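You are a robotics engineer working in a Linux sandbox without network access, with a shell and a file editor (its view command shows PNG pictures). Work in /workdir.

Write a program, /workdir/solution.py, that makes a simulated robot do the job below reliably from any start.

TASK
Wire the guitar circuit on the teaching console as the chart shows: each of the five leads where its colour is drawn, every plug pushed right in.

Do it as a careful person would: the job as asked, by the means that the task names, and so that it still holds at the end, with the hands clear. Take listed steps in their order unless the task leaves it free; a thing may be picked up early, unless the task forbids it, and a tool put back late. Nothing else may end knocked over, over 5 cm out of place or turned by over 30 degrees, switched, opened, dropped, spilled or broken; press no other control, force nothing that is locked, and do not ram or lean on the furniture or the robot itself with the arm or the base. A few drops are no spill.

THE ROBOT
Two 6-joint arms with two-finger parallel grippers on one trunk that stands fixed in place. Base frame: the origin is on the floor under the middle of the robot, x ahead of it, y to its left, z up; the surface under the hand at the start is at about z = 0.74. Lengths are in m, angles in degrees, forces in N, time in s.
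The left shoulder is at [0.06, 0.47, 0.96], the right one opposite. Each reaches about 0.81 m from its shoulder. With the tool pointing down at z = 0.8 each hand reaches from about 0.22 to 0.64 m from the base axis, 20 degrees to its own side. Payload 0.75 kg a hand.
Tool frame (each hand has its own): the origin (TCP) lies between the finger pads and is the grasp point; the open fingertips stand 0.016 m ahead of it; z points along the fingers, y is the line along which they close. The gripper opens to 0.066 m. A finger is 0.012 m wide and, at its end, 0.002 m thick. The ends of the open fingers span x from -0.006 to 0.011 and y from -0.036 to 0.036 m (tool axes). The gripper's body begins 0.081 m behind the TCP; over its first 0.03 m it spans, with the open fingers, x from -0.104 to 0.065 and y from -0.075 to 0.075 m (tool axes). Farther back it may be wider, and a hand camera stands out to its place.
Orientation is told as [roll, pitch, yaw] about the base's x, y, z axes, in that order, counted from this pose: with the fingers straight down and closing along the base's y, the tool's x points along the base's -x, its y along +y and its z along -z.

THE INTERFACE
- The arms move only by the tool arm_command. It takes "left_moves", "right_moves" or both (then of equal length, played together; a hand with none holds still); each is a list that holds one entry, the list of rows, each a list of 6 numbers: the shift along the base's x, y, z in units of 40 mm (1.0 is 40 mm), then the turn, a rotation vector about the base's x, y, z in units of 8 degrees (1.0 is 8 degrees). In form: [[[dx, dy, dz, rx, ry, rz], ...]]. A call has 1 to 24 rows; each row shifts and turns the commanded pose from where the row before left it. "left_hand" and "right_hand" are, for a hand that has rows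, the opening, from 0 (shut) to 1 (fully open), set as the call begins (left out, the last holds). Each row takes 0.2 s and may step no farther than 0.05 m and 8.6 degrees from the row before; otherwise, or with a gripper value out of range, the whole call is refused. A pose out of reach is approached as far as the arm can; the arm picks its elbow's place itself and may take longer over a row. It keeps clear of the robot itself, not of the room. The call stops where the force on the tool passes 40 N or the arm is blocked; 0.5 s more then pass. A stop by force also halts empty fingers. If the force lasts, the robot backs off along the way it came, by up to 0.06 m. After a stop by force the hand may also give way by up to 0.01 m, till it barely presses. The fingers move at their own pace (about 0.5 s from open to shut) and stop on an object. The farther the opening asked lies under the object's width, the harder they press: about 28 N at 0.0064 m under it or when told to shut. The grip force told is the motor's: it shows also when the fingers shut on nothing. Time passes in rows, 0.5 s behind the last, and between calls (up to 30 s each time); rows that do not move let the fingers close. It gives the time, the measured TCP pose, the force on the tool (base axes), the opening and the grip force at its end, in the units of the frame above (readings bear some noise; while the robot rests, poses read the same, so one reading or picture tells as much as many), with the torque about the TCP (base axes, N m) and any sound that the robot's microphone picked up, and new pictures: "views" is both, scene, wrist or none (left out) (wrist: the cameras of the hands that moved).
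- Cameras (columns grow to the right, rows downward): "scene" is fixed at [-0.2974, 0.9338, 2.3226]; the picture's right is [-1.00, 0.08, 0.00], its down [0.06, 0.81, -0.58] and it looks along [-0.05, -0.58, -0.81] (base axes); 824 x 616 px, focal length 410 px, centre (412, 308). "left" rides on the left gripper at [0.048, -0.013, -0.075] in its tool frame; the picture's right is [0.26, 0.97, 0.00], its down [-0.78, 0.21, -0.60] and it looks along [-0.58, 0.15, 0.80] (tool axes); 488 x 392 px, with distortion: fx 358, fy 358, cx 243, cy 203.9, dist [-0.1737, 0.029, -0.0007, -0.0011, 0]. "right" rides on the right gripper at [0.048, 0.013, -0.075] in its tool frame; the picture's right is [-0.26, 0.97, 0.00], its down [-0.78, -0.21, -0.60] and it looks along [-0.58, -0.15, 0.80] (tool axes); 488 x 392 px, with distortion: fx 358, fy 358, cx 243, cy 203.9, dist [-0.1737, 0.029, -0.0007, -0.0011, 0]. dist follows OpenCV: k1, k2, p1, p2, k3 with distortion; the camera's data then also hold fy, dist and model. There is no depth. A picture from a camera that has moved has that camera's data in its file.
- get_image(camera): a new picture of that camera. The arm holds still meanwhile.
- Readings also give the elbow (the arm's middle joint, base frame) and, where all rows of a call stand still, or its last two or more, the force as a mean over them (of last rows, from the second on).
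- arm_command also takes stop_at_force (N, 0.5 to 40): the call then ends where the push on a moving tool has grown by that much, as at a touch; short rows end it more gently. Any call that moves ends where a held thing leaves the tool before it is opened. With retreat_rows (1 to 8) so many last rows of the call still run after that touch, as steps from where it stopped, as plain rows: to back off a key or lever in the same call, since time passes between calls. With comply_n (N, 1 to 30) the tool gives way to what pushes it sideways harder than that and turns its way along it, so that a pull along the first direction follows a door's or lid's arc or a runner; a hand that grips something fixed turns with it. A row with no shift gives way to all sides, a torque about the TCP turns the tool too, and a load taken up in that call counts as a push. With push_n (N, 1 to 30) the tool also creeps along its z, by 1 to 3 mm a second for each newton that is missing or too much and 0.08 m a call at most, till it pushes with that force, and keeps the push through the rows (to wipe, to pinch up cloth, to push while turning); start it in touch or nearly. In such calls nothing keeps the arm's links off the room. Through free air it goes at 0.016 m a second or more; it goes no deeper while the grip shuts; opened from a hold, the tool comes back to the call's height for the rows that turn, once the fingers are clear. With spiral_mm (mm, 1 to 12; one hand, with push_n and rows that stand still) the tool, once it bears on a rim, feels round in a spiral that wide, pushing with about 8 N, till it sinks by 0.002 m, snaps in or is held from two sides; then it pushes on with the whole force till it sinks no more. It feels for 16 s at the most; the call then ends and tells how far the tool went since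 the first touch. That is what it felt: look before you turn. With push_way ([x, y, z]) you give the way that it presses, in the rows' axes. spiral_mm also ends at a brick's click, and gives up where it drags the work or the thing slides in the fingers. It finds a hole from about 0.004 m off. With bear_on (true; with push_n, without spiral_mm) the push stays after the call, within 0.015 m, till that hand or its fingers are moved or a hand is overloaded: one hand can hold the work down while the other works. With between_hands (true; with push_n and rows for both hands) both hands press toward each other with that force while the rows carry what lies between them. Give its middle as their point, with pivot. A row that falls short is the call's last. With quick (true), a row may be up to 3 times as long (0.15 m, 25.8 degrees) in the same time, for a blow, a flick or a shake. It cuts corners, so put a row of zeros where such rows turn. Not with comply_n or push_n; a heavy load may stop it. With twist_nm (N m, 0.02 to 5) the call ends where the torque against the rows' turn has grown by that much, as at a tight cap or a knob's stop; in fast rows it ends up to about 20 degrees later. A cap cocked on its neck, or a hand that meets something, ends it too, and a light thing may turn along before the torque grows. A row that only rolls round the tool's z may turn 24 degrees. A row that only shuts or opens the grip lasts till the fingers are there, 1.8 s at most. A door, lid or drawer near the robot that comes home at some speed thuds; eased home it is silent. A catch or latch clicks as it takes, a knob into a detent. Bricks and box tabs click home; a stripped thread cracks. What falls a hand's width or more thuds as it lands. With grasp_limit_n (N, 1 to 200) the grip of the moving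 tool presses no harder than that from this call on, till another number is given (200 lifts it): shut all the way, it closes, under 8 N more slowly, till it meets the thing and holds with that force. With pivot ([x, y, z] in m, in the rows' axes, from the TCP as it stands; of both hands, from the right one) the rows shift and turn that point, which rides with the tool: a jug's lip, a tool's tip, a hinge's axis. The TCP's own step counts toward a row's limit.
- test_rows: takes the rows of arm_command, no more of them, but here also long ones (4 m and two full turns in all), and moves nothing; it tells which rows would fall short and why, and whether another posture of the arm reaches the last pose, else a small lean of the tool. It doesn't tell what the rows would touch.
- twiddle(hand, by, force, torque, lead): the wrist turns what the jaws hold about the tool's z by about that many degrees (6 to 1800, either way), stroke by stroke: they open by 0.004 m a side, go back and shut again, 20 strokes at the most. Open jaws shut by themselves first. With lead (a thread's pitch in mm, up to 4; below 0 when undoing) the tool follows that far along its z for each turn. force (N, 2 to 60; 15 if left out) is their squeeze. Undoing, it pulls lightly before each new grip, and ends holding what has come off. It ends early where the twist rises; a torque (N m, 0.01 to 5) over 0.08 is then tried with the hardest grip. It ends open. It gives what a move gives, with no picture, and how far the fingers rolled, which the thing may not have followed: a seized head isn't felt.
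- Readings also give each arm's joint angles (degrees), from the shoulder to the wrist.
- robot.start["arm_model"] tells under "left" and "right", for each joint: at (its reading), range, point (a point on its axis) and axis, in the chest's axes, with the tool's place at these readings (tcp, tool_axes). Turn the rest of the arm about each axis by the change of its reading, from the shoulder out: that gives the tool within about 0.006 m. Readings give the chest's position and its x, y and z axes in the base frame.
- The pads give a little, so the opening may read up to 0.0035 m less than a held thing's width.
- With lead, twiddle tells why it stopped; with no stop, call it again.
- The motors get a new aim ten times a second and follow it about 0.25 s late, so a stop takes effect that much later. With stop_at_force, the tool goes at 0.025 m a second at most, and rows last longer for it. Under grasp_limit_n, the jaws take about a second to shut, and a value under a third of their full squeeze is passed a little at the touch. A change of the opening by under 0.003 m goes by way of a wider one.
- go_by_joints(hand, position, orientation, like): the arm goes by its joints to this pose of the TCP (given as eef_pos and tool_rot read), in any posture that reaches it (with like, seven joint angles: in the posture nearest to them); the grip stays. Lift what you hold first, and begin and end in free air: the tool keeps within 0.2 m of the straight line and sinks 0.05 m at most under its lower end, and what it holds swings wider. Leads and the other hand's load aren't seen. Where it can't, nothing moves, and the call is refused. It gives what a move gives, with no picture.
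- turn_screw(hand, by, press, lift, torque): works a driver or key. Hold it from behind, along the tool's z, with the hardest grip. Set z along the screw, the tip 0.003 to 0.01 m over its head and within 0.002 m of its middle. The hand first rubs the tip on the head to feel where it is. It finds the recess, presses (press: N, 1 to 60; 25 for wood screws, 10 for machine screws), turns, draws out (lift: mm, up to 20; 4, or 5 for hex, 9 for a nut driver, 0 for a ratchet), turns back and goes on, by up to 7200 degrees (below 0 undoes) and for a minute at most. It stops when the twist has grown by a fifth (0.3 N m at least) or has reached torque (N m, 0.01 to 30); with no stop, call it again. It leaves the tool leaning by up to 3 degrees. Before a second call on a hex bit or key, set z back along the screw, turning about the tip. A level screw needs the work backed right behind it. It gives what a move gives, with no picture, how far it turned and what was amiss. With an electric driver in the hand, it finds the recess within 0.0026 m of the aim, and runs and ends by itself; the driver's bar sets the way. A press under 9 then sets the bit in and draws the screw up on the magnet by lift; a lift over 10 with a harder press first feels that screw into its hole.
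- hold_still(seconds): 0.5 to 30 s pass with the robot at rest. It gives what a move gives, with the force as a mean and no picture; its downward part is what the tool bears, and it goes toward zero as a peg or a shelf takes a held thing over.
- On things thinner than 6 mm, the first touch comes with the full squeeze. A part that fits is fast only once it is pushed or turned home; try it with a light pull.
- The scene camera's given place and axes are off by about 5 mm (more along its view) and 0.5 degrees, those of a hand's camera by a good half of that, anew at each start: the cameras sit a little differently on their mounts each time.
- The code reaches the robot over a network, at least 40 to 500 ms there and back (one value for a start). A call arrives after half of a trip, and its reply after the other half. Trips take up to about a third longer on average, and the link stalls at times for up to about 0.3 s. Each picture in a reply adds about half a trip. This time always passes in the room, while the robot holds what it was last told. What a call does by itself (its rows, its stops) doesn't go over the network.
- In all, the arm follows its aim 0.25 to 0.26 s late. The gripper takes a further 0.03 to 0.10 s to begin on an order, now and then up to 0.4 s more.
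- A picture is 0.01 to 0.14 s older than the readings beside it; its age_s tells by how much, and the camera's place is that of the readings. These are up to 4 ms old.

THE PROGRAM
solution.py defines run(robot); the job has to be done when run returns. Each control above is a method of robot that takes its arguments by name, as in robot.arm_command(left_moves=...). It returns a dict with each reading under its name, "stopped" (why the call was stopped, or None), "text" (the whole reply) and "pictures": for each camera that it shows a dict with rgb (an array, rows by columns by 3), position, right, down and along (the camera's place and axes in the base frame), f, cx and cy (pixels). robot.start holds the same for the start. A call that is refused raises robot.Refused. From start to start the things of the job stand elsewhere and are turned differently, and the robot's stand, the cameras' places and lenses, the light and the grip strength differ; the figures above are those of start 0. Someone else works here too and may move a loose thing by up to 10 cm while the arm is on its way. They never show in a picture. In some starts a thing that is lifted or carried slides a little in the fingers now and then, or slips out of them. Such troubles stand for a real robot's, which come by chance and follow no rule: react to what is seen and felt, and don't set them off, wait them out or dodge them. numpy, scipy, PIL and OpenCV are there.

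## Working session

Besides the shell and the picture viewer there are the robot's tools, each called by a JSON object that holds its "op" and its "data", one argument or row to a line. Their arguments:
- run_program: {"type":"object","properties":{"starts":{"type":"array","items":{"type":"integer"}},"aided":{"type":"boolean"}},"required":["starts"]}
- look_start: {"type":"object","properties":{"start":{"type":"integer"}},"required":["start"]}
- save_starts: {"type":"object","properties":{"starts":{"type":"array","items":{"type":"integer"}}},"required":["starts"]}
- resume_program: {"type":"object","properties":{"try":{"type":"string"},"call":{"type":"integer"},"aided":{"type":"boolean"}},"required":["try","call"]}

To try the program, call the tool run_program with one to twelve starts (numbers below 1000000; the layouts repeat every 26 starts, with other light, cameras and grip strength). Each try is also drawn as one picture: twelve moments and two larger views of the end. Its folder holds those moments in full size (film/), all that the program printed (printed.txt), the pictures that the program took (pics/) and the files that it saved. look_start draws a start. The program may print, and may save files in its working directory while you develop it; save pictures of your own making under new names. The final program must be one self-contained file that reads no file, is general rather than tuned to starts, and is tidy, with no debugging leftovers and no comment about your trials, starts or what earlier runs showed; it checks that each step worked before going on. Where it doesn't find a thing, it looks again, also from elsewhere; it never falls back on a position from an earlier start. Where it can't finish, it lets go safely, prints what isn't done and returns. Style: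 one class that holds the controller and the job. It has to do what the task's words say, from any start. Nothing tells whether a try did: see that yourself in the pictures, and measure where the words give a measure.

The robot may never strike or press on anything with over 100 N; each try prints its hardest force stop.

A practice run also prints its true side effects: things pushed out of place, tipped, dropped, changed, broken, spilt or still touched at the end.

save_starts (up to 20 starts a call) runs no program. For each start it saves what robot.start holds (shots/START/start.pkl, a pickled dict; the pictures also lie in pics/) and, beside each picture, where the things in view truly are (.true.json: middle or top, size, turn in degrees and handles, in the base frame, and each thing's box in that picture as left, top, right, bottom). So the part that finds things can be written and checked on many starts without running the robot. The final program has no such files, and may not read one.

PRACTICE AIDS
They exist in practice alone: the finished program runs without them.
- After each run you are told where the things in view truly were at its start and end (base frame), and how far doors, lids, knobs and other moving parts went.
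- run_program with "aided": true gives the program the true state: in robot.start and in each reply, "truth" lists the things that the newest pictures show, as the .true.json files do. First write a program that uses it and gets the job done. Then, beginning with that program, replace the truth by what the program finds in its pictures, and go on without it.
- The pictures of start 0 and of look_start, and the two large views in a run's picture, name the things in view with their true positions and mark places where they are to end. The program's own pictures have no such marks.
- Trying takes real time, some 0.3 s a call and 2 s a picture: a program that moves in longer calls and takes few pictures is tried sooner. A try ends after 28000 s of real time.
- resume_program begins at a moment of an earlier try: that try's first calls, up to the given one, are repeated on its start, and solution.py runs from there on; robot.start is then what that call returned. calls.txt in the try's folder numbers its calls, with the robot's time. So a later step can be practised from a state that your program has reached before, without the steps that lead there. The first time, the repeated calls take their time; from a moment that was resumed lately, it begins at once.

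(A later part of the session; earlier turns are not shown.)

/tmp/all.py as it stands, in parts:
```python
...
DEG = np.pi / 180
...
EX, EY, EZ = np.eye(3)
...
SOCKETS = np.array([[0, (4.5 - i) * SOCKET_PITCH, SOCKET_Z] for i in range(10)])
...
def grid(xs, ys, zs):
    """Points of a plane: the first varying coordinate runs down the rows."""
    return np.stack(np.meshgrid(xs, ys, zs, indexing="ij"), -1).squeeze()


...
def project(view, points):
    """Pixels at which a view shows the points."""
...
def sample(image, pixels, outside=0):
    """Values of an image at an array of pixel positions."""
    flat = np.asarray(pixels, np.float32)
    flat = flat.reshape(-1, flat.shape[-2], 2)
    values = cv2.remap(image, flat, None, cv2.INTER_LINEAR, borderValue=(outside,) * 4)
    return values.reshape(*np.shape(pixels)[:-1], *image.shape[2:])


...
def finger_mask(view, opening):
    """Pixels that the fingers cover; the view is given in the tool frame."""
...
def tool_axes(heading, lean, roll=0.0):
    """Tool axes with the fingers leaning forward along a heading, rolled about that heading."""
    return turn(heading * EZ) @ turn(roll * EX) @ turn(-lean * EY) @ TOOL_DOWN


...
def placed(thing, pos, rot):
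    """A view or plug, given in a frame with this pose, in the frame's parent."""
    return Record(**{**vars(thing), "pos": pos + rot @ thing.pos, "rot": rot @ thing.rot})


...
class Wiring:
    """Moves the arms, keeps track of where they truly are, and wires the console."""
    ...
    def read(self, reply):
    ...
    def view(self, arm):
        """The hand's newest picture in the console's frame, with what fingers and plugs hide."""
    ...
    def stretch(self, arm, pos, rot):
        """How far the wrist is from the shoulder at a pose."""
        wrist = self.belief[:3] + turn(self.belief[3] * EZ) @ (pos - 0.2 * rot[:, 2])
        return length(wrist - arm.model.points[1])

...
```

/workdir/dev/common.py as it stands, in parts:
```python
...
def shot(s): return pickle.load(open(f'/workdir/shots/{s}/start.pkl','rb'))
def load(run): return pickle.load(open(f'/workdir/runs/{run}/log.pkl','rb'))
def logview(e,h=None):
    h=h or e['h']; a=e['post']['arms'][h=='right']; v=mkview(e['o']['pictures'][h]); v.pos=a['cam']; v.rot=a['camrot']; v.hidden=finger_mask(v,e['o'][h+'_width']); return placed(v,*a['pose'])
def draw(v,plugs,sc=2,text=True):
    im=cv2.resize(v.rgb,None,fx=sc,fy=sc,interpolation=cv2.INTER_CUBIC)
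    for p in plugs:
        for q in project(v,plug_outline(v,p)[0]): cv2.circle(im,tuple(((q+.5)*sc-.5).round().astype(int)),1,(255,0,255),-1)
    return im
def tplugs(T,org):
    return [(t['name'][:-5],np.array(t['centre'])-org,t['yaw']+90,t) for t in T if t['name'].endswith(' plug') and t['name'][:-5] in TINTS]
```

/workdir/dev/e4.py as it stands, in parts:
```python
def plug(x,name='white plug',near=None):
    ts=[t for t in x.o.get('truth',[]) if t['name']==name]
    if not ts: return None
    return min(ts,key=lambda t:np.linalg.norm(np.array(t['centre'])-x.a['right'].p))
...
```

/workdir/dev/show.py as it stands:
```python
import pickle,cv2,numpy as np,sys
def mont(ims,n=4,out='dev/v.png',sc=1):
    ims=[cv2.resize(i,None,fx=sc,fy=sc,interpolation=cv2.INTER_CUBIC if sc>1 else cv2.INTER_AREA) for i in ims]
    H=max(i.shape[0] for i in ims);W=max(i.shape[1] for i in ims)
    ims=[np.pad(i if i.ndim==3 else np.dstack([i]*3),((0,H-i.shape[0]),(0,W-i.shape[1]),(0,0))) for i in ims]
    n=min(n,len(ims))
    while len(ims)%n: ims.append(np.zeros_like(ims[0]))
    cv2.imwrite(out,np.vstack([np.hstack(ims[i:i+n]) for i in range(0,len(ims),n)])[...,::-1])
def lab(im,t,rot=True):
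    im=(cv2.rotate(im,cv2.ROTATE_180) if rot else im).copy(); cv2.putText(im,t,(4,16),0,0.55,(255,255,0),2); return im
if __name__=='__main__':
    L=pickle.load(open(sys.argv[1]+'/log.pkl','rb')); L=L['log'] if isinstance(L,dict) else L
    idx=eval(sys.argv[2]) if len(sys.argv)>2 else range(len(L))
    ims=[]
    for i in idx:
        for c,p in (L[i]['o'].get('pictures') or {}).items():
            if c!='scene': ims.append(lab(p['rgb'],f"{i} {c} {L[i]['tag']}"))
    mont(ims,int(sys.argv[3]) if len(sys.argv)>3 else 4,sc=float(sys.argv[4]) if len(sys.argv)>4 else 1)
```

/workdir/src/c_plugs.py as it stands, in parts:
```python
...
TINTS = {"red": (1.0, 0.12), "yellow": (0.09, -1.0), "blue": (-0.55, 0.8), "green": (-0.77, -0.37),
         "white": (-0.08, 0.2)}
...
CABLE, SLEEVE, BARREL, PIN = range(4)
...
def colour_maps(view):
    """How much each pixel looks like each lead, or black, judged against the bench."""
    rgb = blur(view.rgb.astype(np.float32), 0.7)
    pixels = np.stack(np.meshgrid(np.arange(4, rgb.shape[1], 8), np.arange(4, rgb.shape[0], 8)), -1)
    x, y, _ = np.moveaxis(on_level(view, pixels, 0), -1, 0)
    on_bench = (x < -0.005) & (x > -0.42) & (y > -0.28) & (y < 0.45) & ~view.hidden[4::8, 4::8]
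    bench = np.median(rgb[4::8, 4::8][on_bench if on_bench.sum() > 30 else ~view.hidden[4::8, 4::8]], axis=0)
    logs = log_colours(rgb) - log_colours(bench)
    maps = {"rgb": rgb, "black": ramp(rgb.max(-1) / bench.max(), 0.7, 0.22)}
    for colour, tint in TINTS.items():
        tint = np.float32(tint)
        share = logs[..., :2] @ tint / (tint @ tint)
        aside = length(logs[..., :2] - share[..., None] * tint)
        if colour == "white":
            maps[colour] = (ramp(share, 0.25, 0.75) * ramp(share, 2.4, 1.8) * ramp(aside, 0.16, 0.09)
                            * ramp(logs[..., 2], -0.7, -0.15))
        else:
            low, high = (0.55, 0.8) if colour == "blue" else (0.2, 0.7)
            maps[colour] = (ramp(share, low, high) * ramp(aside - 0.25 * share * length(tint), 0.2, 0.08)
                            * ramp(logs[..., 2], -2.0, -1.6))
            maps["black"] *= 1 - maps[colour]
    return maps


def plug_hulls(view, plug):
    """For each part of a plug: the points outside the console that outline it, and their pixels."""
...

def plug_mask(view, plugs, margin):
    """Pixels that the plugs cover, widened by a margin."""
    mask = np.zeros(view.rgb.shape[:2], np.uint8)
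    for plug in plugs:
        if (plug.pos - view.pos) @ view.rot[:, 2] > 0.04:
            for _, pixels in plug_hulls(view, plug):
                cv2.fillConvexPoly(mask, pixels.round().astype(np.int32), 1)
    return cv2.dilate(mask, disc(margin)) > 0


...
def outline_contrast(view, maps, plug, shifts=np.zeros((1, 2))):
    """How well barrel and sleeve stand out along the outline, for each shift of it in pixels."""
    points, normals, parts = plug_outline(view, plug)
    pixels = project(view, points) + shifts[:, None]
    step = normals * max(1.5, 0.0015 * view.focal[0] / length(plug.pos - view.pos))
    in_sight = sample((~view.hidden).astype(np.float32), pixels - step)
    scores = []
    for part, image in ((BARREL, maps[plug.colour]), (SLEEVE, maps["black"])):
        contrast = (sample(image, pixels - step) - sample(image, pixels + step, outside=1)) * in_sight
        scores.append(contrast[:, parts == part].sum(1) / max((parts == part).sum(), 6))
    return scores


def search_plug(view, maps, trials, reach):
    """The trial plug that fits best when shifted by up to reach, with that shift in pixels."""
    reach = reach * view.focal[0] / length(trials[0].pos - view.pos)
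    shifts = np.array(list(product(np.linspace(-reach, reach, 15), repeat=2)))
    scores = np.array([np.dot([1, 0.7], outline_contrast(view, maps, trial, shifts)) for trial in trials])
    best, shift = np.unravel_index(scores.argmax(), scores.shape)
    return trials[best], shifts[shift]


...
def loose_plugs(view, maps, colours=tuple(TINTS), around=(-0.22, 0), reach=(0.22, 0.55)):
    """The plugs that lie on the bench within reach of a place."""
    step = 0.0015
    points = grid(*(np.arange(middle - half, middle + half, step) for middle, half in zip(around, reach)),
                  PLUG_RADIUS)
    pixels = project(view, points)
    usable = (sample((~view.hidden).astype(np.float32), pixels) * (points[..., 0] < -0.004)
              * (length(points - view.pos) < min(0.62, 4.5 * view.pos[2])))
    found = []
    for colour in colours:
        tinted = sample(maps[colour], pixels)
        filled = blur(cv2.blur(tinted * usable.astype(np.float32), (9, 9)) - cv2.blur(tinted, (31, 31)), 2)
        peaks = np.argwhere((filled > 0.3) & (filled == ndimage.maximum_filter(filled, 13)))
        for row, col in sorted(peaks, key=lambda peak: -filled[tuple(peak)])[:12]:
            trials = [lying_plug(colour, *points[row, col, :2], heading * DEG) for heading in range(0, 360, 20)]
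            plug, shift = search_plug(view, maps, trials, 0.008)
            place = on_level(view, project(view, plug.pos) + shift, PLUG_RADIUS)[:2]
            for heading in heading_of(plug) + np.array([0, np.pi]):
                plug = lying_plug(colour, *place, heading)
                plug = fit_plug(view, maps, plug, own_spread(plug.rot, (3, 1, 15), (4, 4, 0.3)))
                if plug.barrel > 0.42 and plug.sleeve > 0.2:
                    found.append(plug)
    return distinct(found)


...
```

View /workdir/dev/v1.png

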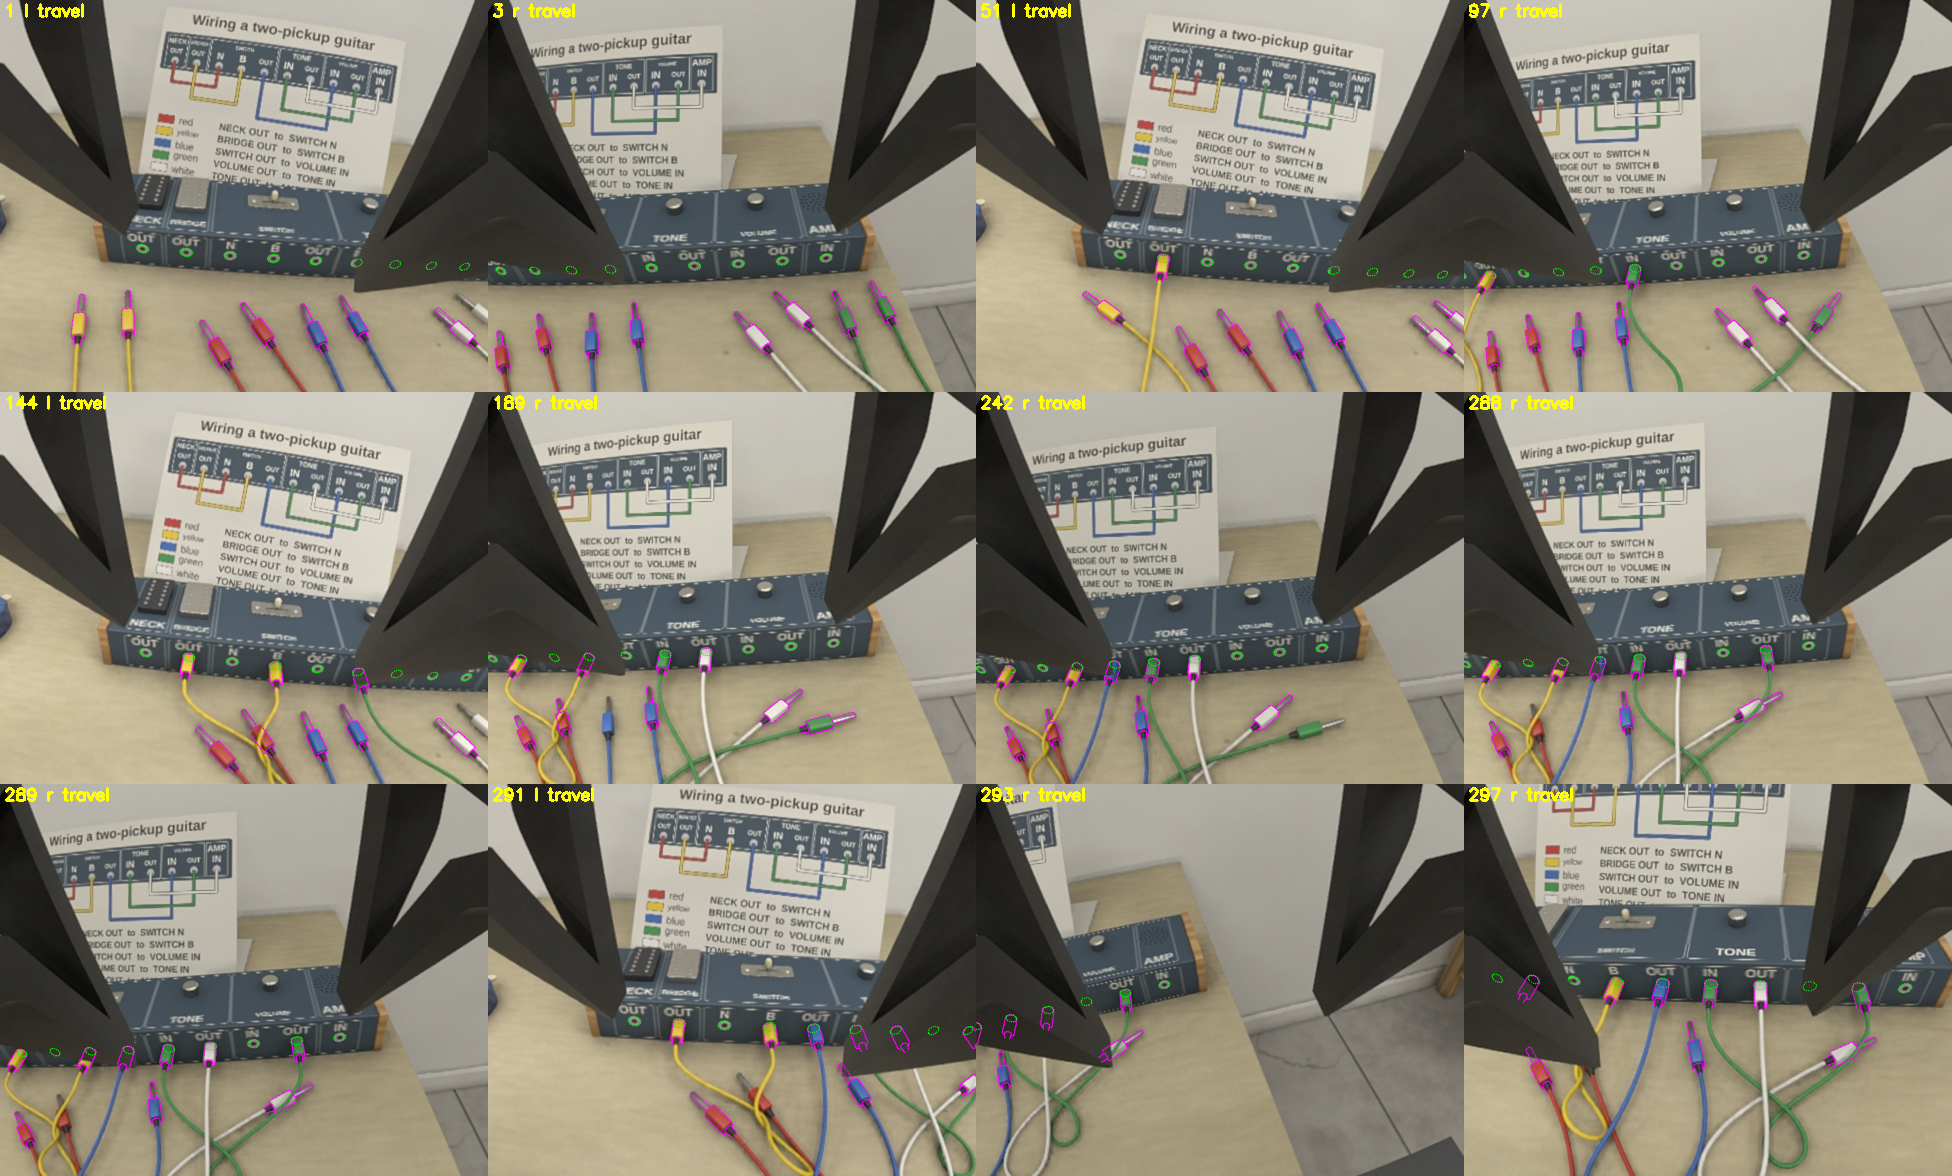

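View /workdir/dev/v.png

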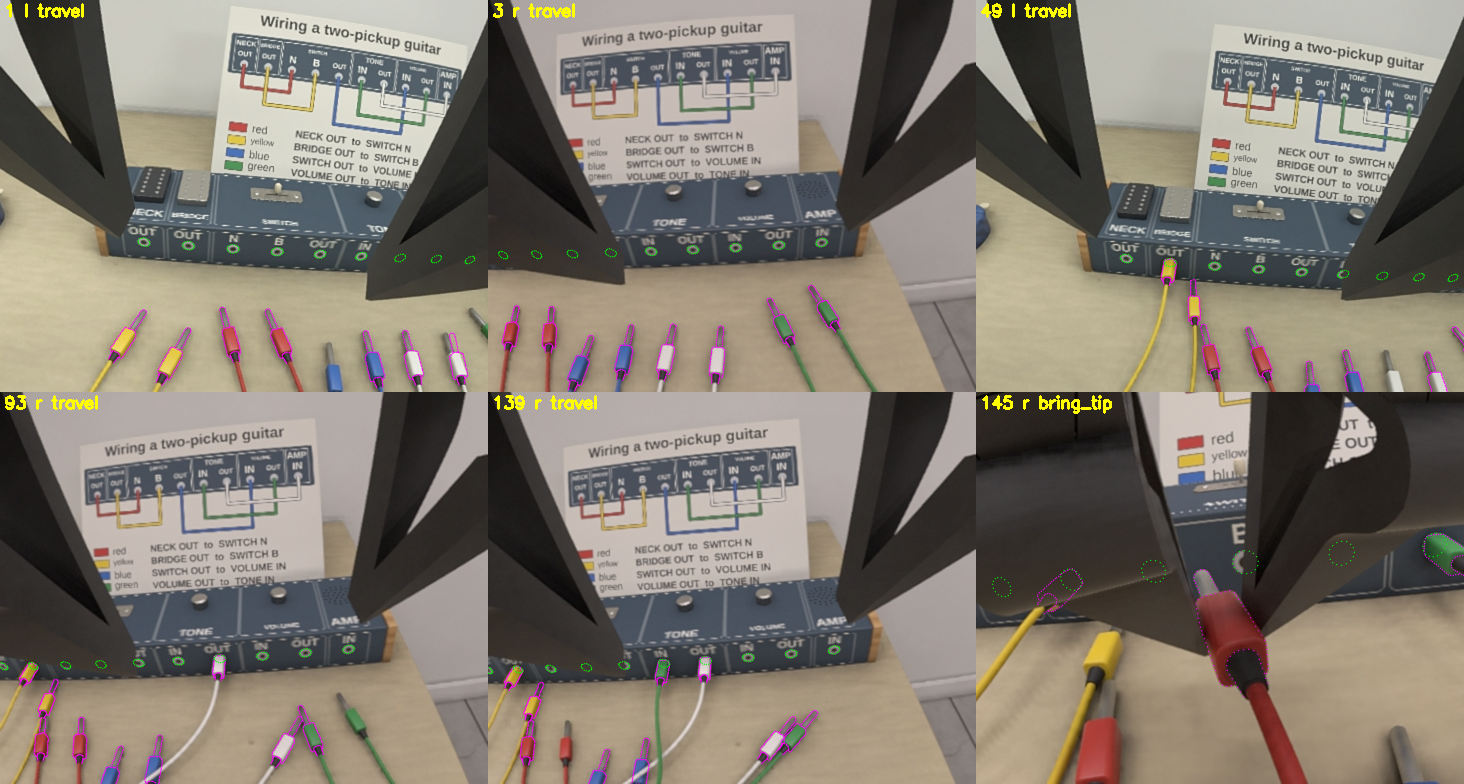

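```bash
cd /workdir/dev; cat > lk.py <<'E'
from common import *
class R: pass
js={}
for s in (0,1,4,5):
    r=R(); r.start=shot(s); j=Wiring(r); js[s]=j
A=pickle.load(open('all.pkl','rb'))
for s in js: js[s].belief[:3]=A[s][0]
j=js[0]; arm=j.arms[0]
cam=Record(**{**vars(arm.camera),'rgb':np.zeros((392,488,3),np.uint8)}); fm=finger_mask(cam,.066)
def vis(lk):
    x,y,z,h,l=lk; v=placed(cam,np.array([x,y,z]),tool_axes(h*DEG,l*DEG))
    free=(~fm).astype(np.float32)
    P=grid(np.arange(-.02,-.29,-.03),np.arange(.39,-.2,-.03),.0065)
    m=sample(free,project(v,P))>.99
    so=sample(free,project(v,SOCKETS[:,None]-np.array([0,.04])[:,None]*EX)).min(1)>.99
    st=[[round(js[s].stretch(a,np.array([x,a.side*y,z]),tool_axes(a.side*h*DEG,l*DEG)),2) for a in js[s].arms] for s in js]
    print(lk,'sockets',np.flatnonzero(so),'stretch',np.array(st).max(0),np.array(st).min())
    print('\n'.join(''.join('#' if c else '.' for c in row) for row in m))
for lk in eval(sys.argv[1]): vis(lk)
E
python3 lk.py "[(-0.25,.15,.30,-14,20),(-0.27,.15,.30,-14,12),(-0.28,.14,.28,-14,15),(-0.3,.17,.28,-14,15)]"
```

```text
(-0.25, 0.15, 0.3, -14, 20) sockets [0 1 2 3 4] stretch [0.56 0.46] 0.32
##############..####
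####################
####################
###################.
.##################.
.#####..............
....................
....................
....................
(-0.27, 0.15, 0.3, -14, 12) sockets [0 1 2 3 4] stretch [0.57 0.48] 0.34
###.##########......
##############......
#############.......
####################
###################.
###################.
##################..
.#####.........###..
....................
(-0.28, 0.14, 0.28, -14, 15) sockets [1 2 3 4] stretch [0.56 0.46] 0.31
###..##########.....
##############......
##############......
####################
###################.
.##################.
.#################..
..#####........###..
....................
(-0.3, 0.17, 0.28, -14, 15) sockets [0 1 2 3 4] stretch [0.53 0.43] 0.29
#...##########......
###.##########......
#############.......
#############.....#.
###################.
##################..
##################..
#################...
.##.................
```

```bash
cd /workdir; cat > dev/ed.py <<'E'
def sub(f,a,b):
    f='/workdir/'+f; s=open(f).read(); assert s.count(a)==1,(f,a,s.count(a)); open(f,'w').write(s.replace(a,b))
def between(f,a,b,new):
    f='/workdir/'+f; s=open(f).read(); i=s.index(a); k=s.index(b,i) if b else len(s); open(f,'w').write(s[:i]+new+s[k:])
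E
cd dev; python3 - <<'E'
from ed import *
f='src/c_plugs.py'
sub(f,'''            maps["black"] *= 1 - maps[colour]
    return maps''','''            maps["black"] *= 1 - maps[colour]
    for colour in TINTS:
        maps["besides", colour] = np.max([maps[other] for other in TINTS if other != colour], axis=0)
    return maps''')
sub(f,'''def plug_mask(view, plugs, margin):
    """Pixels that the plugs cover, widened by a margin."""''','''def plug_mask(view, plugs, margin, parts=slice(None)):
    """Pixels that the plugs, or some parts of them, cover, widened by a margin."""''')
sub(f,"            for _, pixels in plug_hulls(view, plug):\n                cv2","            for _, pixels in plug_hulls(view, plug)[parts]:\n                cv2")
between(f,"    in_sight = sample((~view.hidden).astype(np.float32), pixels - step)","def search_plug",'''    in_sight = sample((~view.hidden).astype(np.float32), pixels - step)
    bare = 1 - sample(maps["besides", plug.colour], pixels - step)
    scores = []
    for part, image in ((BARREL, maps[plug.colour]), (SLEEVE, maps["black"])):
        own = parts == part
        contrast = (sample(image, pixels - step) - sample(image, pixels + step, outside=1)) * in_sight * bare
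        scores.append(contrast[:, own].sum(1) / np.maximum(bare[:, own].sum(1), max(0.65 * own.sum(), 6)))
    return scores


''')
sub(f,"(filled > 0.3)","(filled > 0.24)")
E
cat > t6.py <<'E'
from common import *
def lv(e):
    v=logview(e); v.fingers=v.hidden; v.hidden=v.hidden|plug_mask(v,list(e['post']['seated'].values()),3); return v
if __name__=='__main__':
  ims=[]
  for r,idx in eval(sys.argv[1]):
    L=load(r)['log']
    for i in idx:
        e=L[i]; v=lv(e); t0=time.time(); ps=loose_plugs(v,colour_maps(v)); org=e['post']['belief'][:3]
        T=tplugs(e['o']['truth'],org)
        print(r,i,f'{time.time()-t0:.1f}s',[f"{p.colour[0]}{p.barrel:.2f}/{p.sleeve:.2f}/{p.score:.1f}" for p in ps])
        im=cv2.rotate(draw(v,ps),cv2.ROTATE_180)[300:]; ims.append(lab(cv2.resize(im,None,fx=.66,fy=.66,interpolation=cv2.INTER_AREA),str(i),False))
  mont(ims,3,'v.png')
E
python3 t6.py "[('022_start1',[144,189,242,288,289,291,295,297]),('022_start5',[93,139]),('022_start0',[560,624])]"
```

```text
022_start1 144 4.1s ['r0.90/0.63/2.0', 'r0.75/0.75/2.0', 'b0.67/0.70/1.9', 'b0.62/0.68/1.8', 'w0.67/0.60/1.4']
022_start1 189 6.5s ['g0.89/0.70/2.1', 'r0.84/0.55/1.9', 'b0.73/0.66/1.9', 'b0.64/0.70/1.8', 'w0.86/0.71/1.7', 'r0.61/0.40/1.5']
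022_start1 242 7.6s ['g0.89/0.72/2.1', 'b0.74/0.69/1.9', 'r0.84/0.58/1.9', 'w0.86/0.75/1.7', 'r0.48/0.45/1.0']
022_start1 288 7.4s ['b0.75/0.70/1.9', 'r0.85/0.56/1.9', 'w0.72/0.68/1.4', 'r0.60/0.44/1.3']
022_start1 289 7.5s ['r0.84/0.60/1.9', 'b0.74/0.70/1.9', 'w0.75/0.71/1.5', 'r0.55/0.46/1.1']
022_start1 291 6.4s ['r0.89/0.63/2.0', 'b0.56/0.70/1.7', 'w0.44/0.66/1.6', 'r0.54/0.66/1.6']
022_start1 295 2.4s []
022_start1 297 5.2s ['b0.79/0.70/2.0', 'r0.75/0.63/1.9', 'w0.76/0.68/1.7', 'r0.60/0.25/1.0']
022_start5 93 6.0s ['g0.86/0.65/2.0', 'g0.83/0.64/2.0', 'r0.85/0.61/2.0', 'y0.93/0.45/1.7', 'w0.88/0.65/1.7', 'r0.76/0.49/1.5', 'b0.59/0.25/0.8']
022_start5 139 6.8s ['g0.85/0.67/2.0', 'r0.84/0.57/1.9', 'r0.85/0.49/1.8', 'w0.82/0.62/1.6', 'y0.93/0.28/1.6', 'w0.57/0.22/1.3', 'g0.54/0.32/1.0']
022_start0 560 6.1s ['g0.61/0.66/1.4']
022_start0 624 4.4s ['g0.50/0.67/1.6', 'g0.80/0.61/1.5']
```

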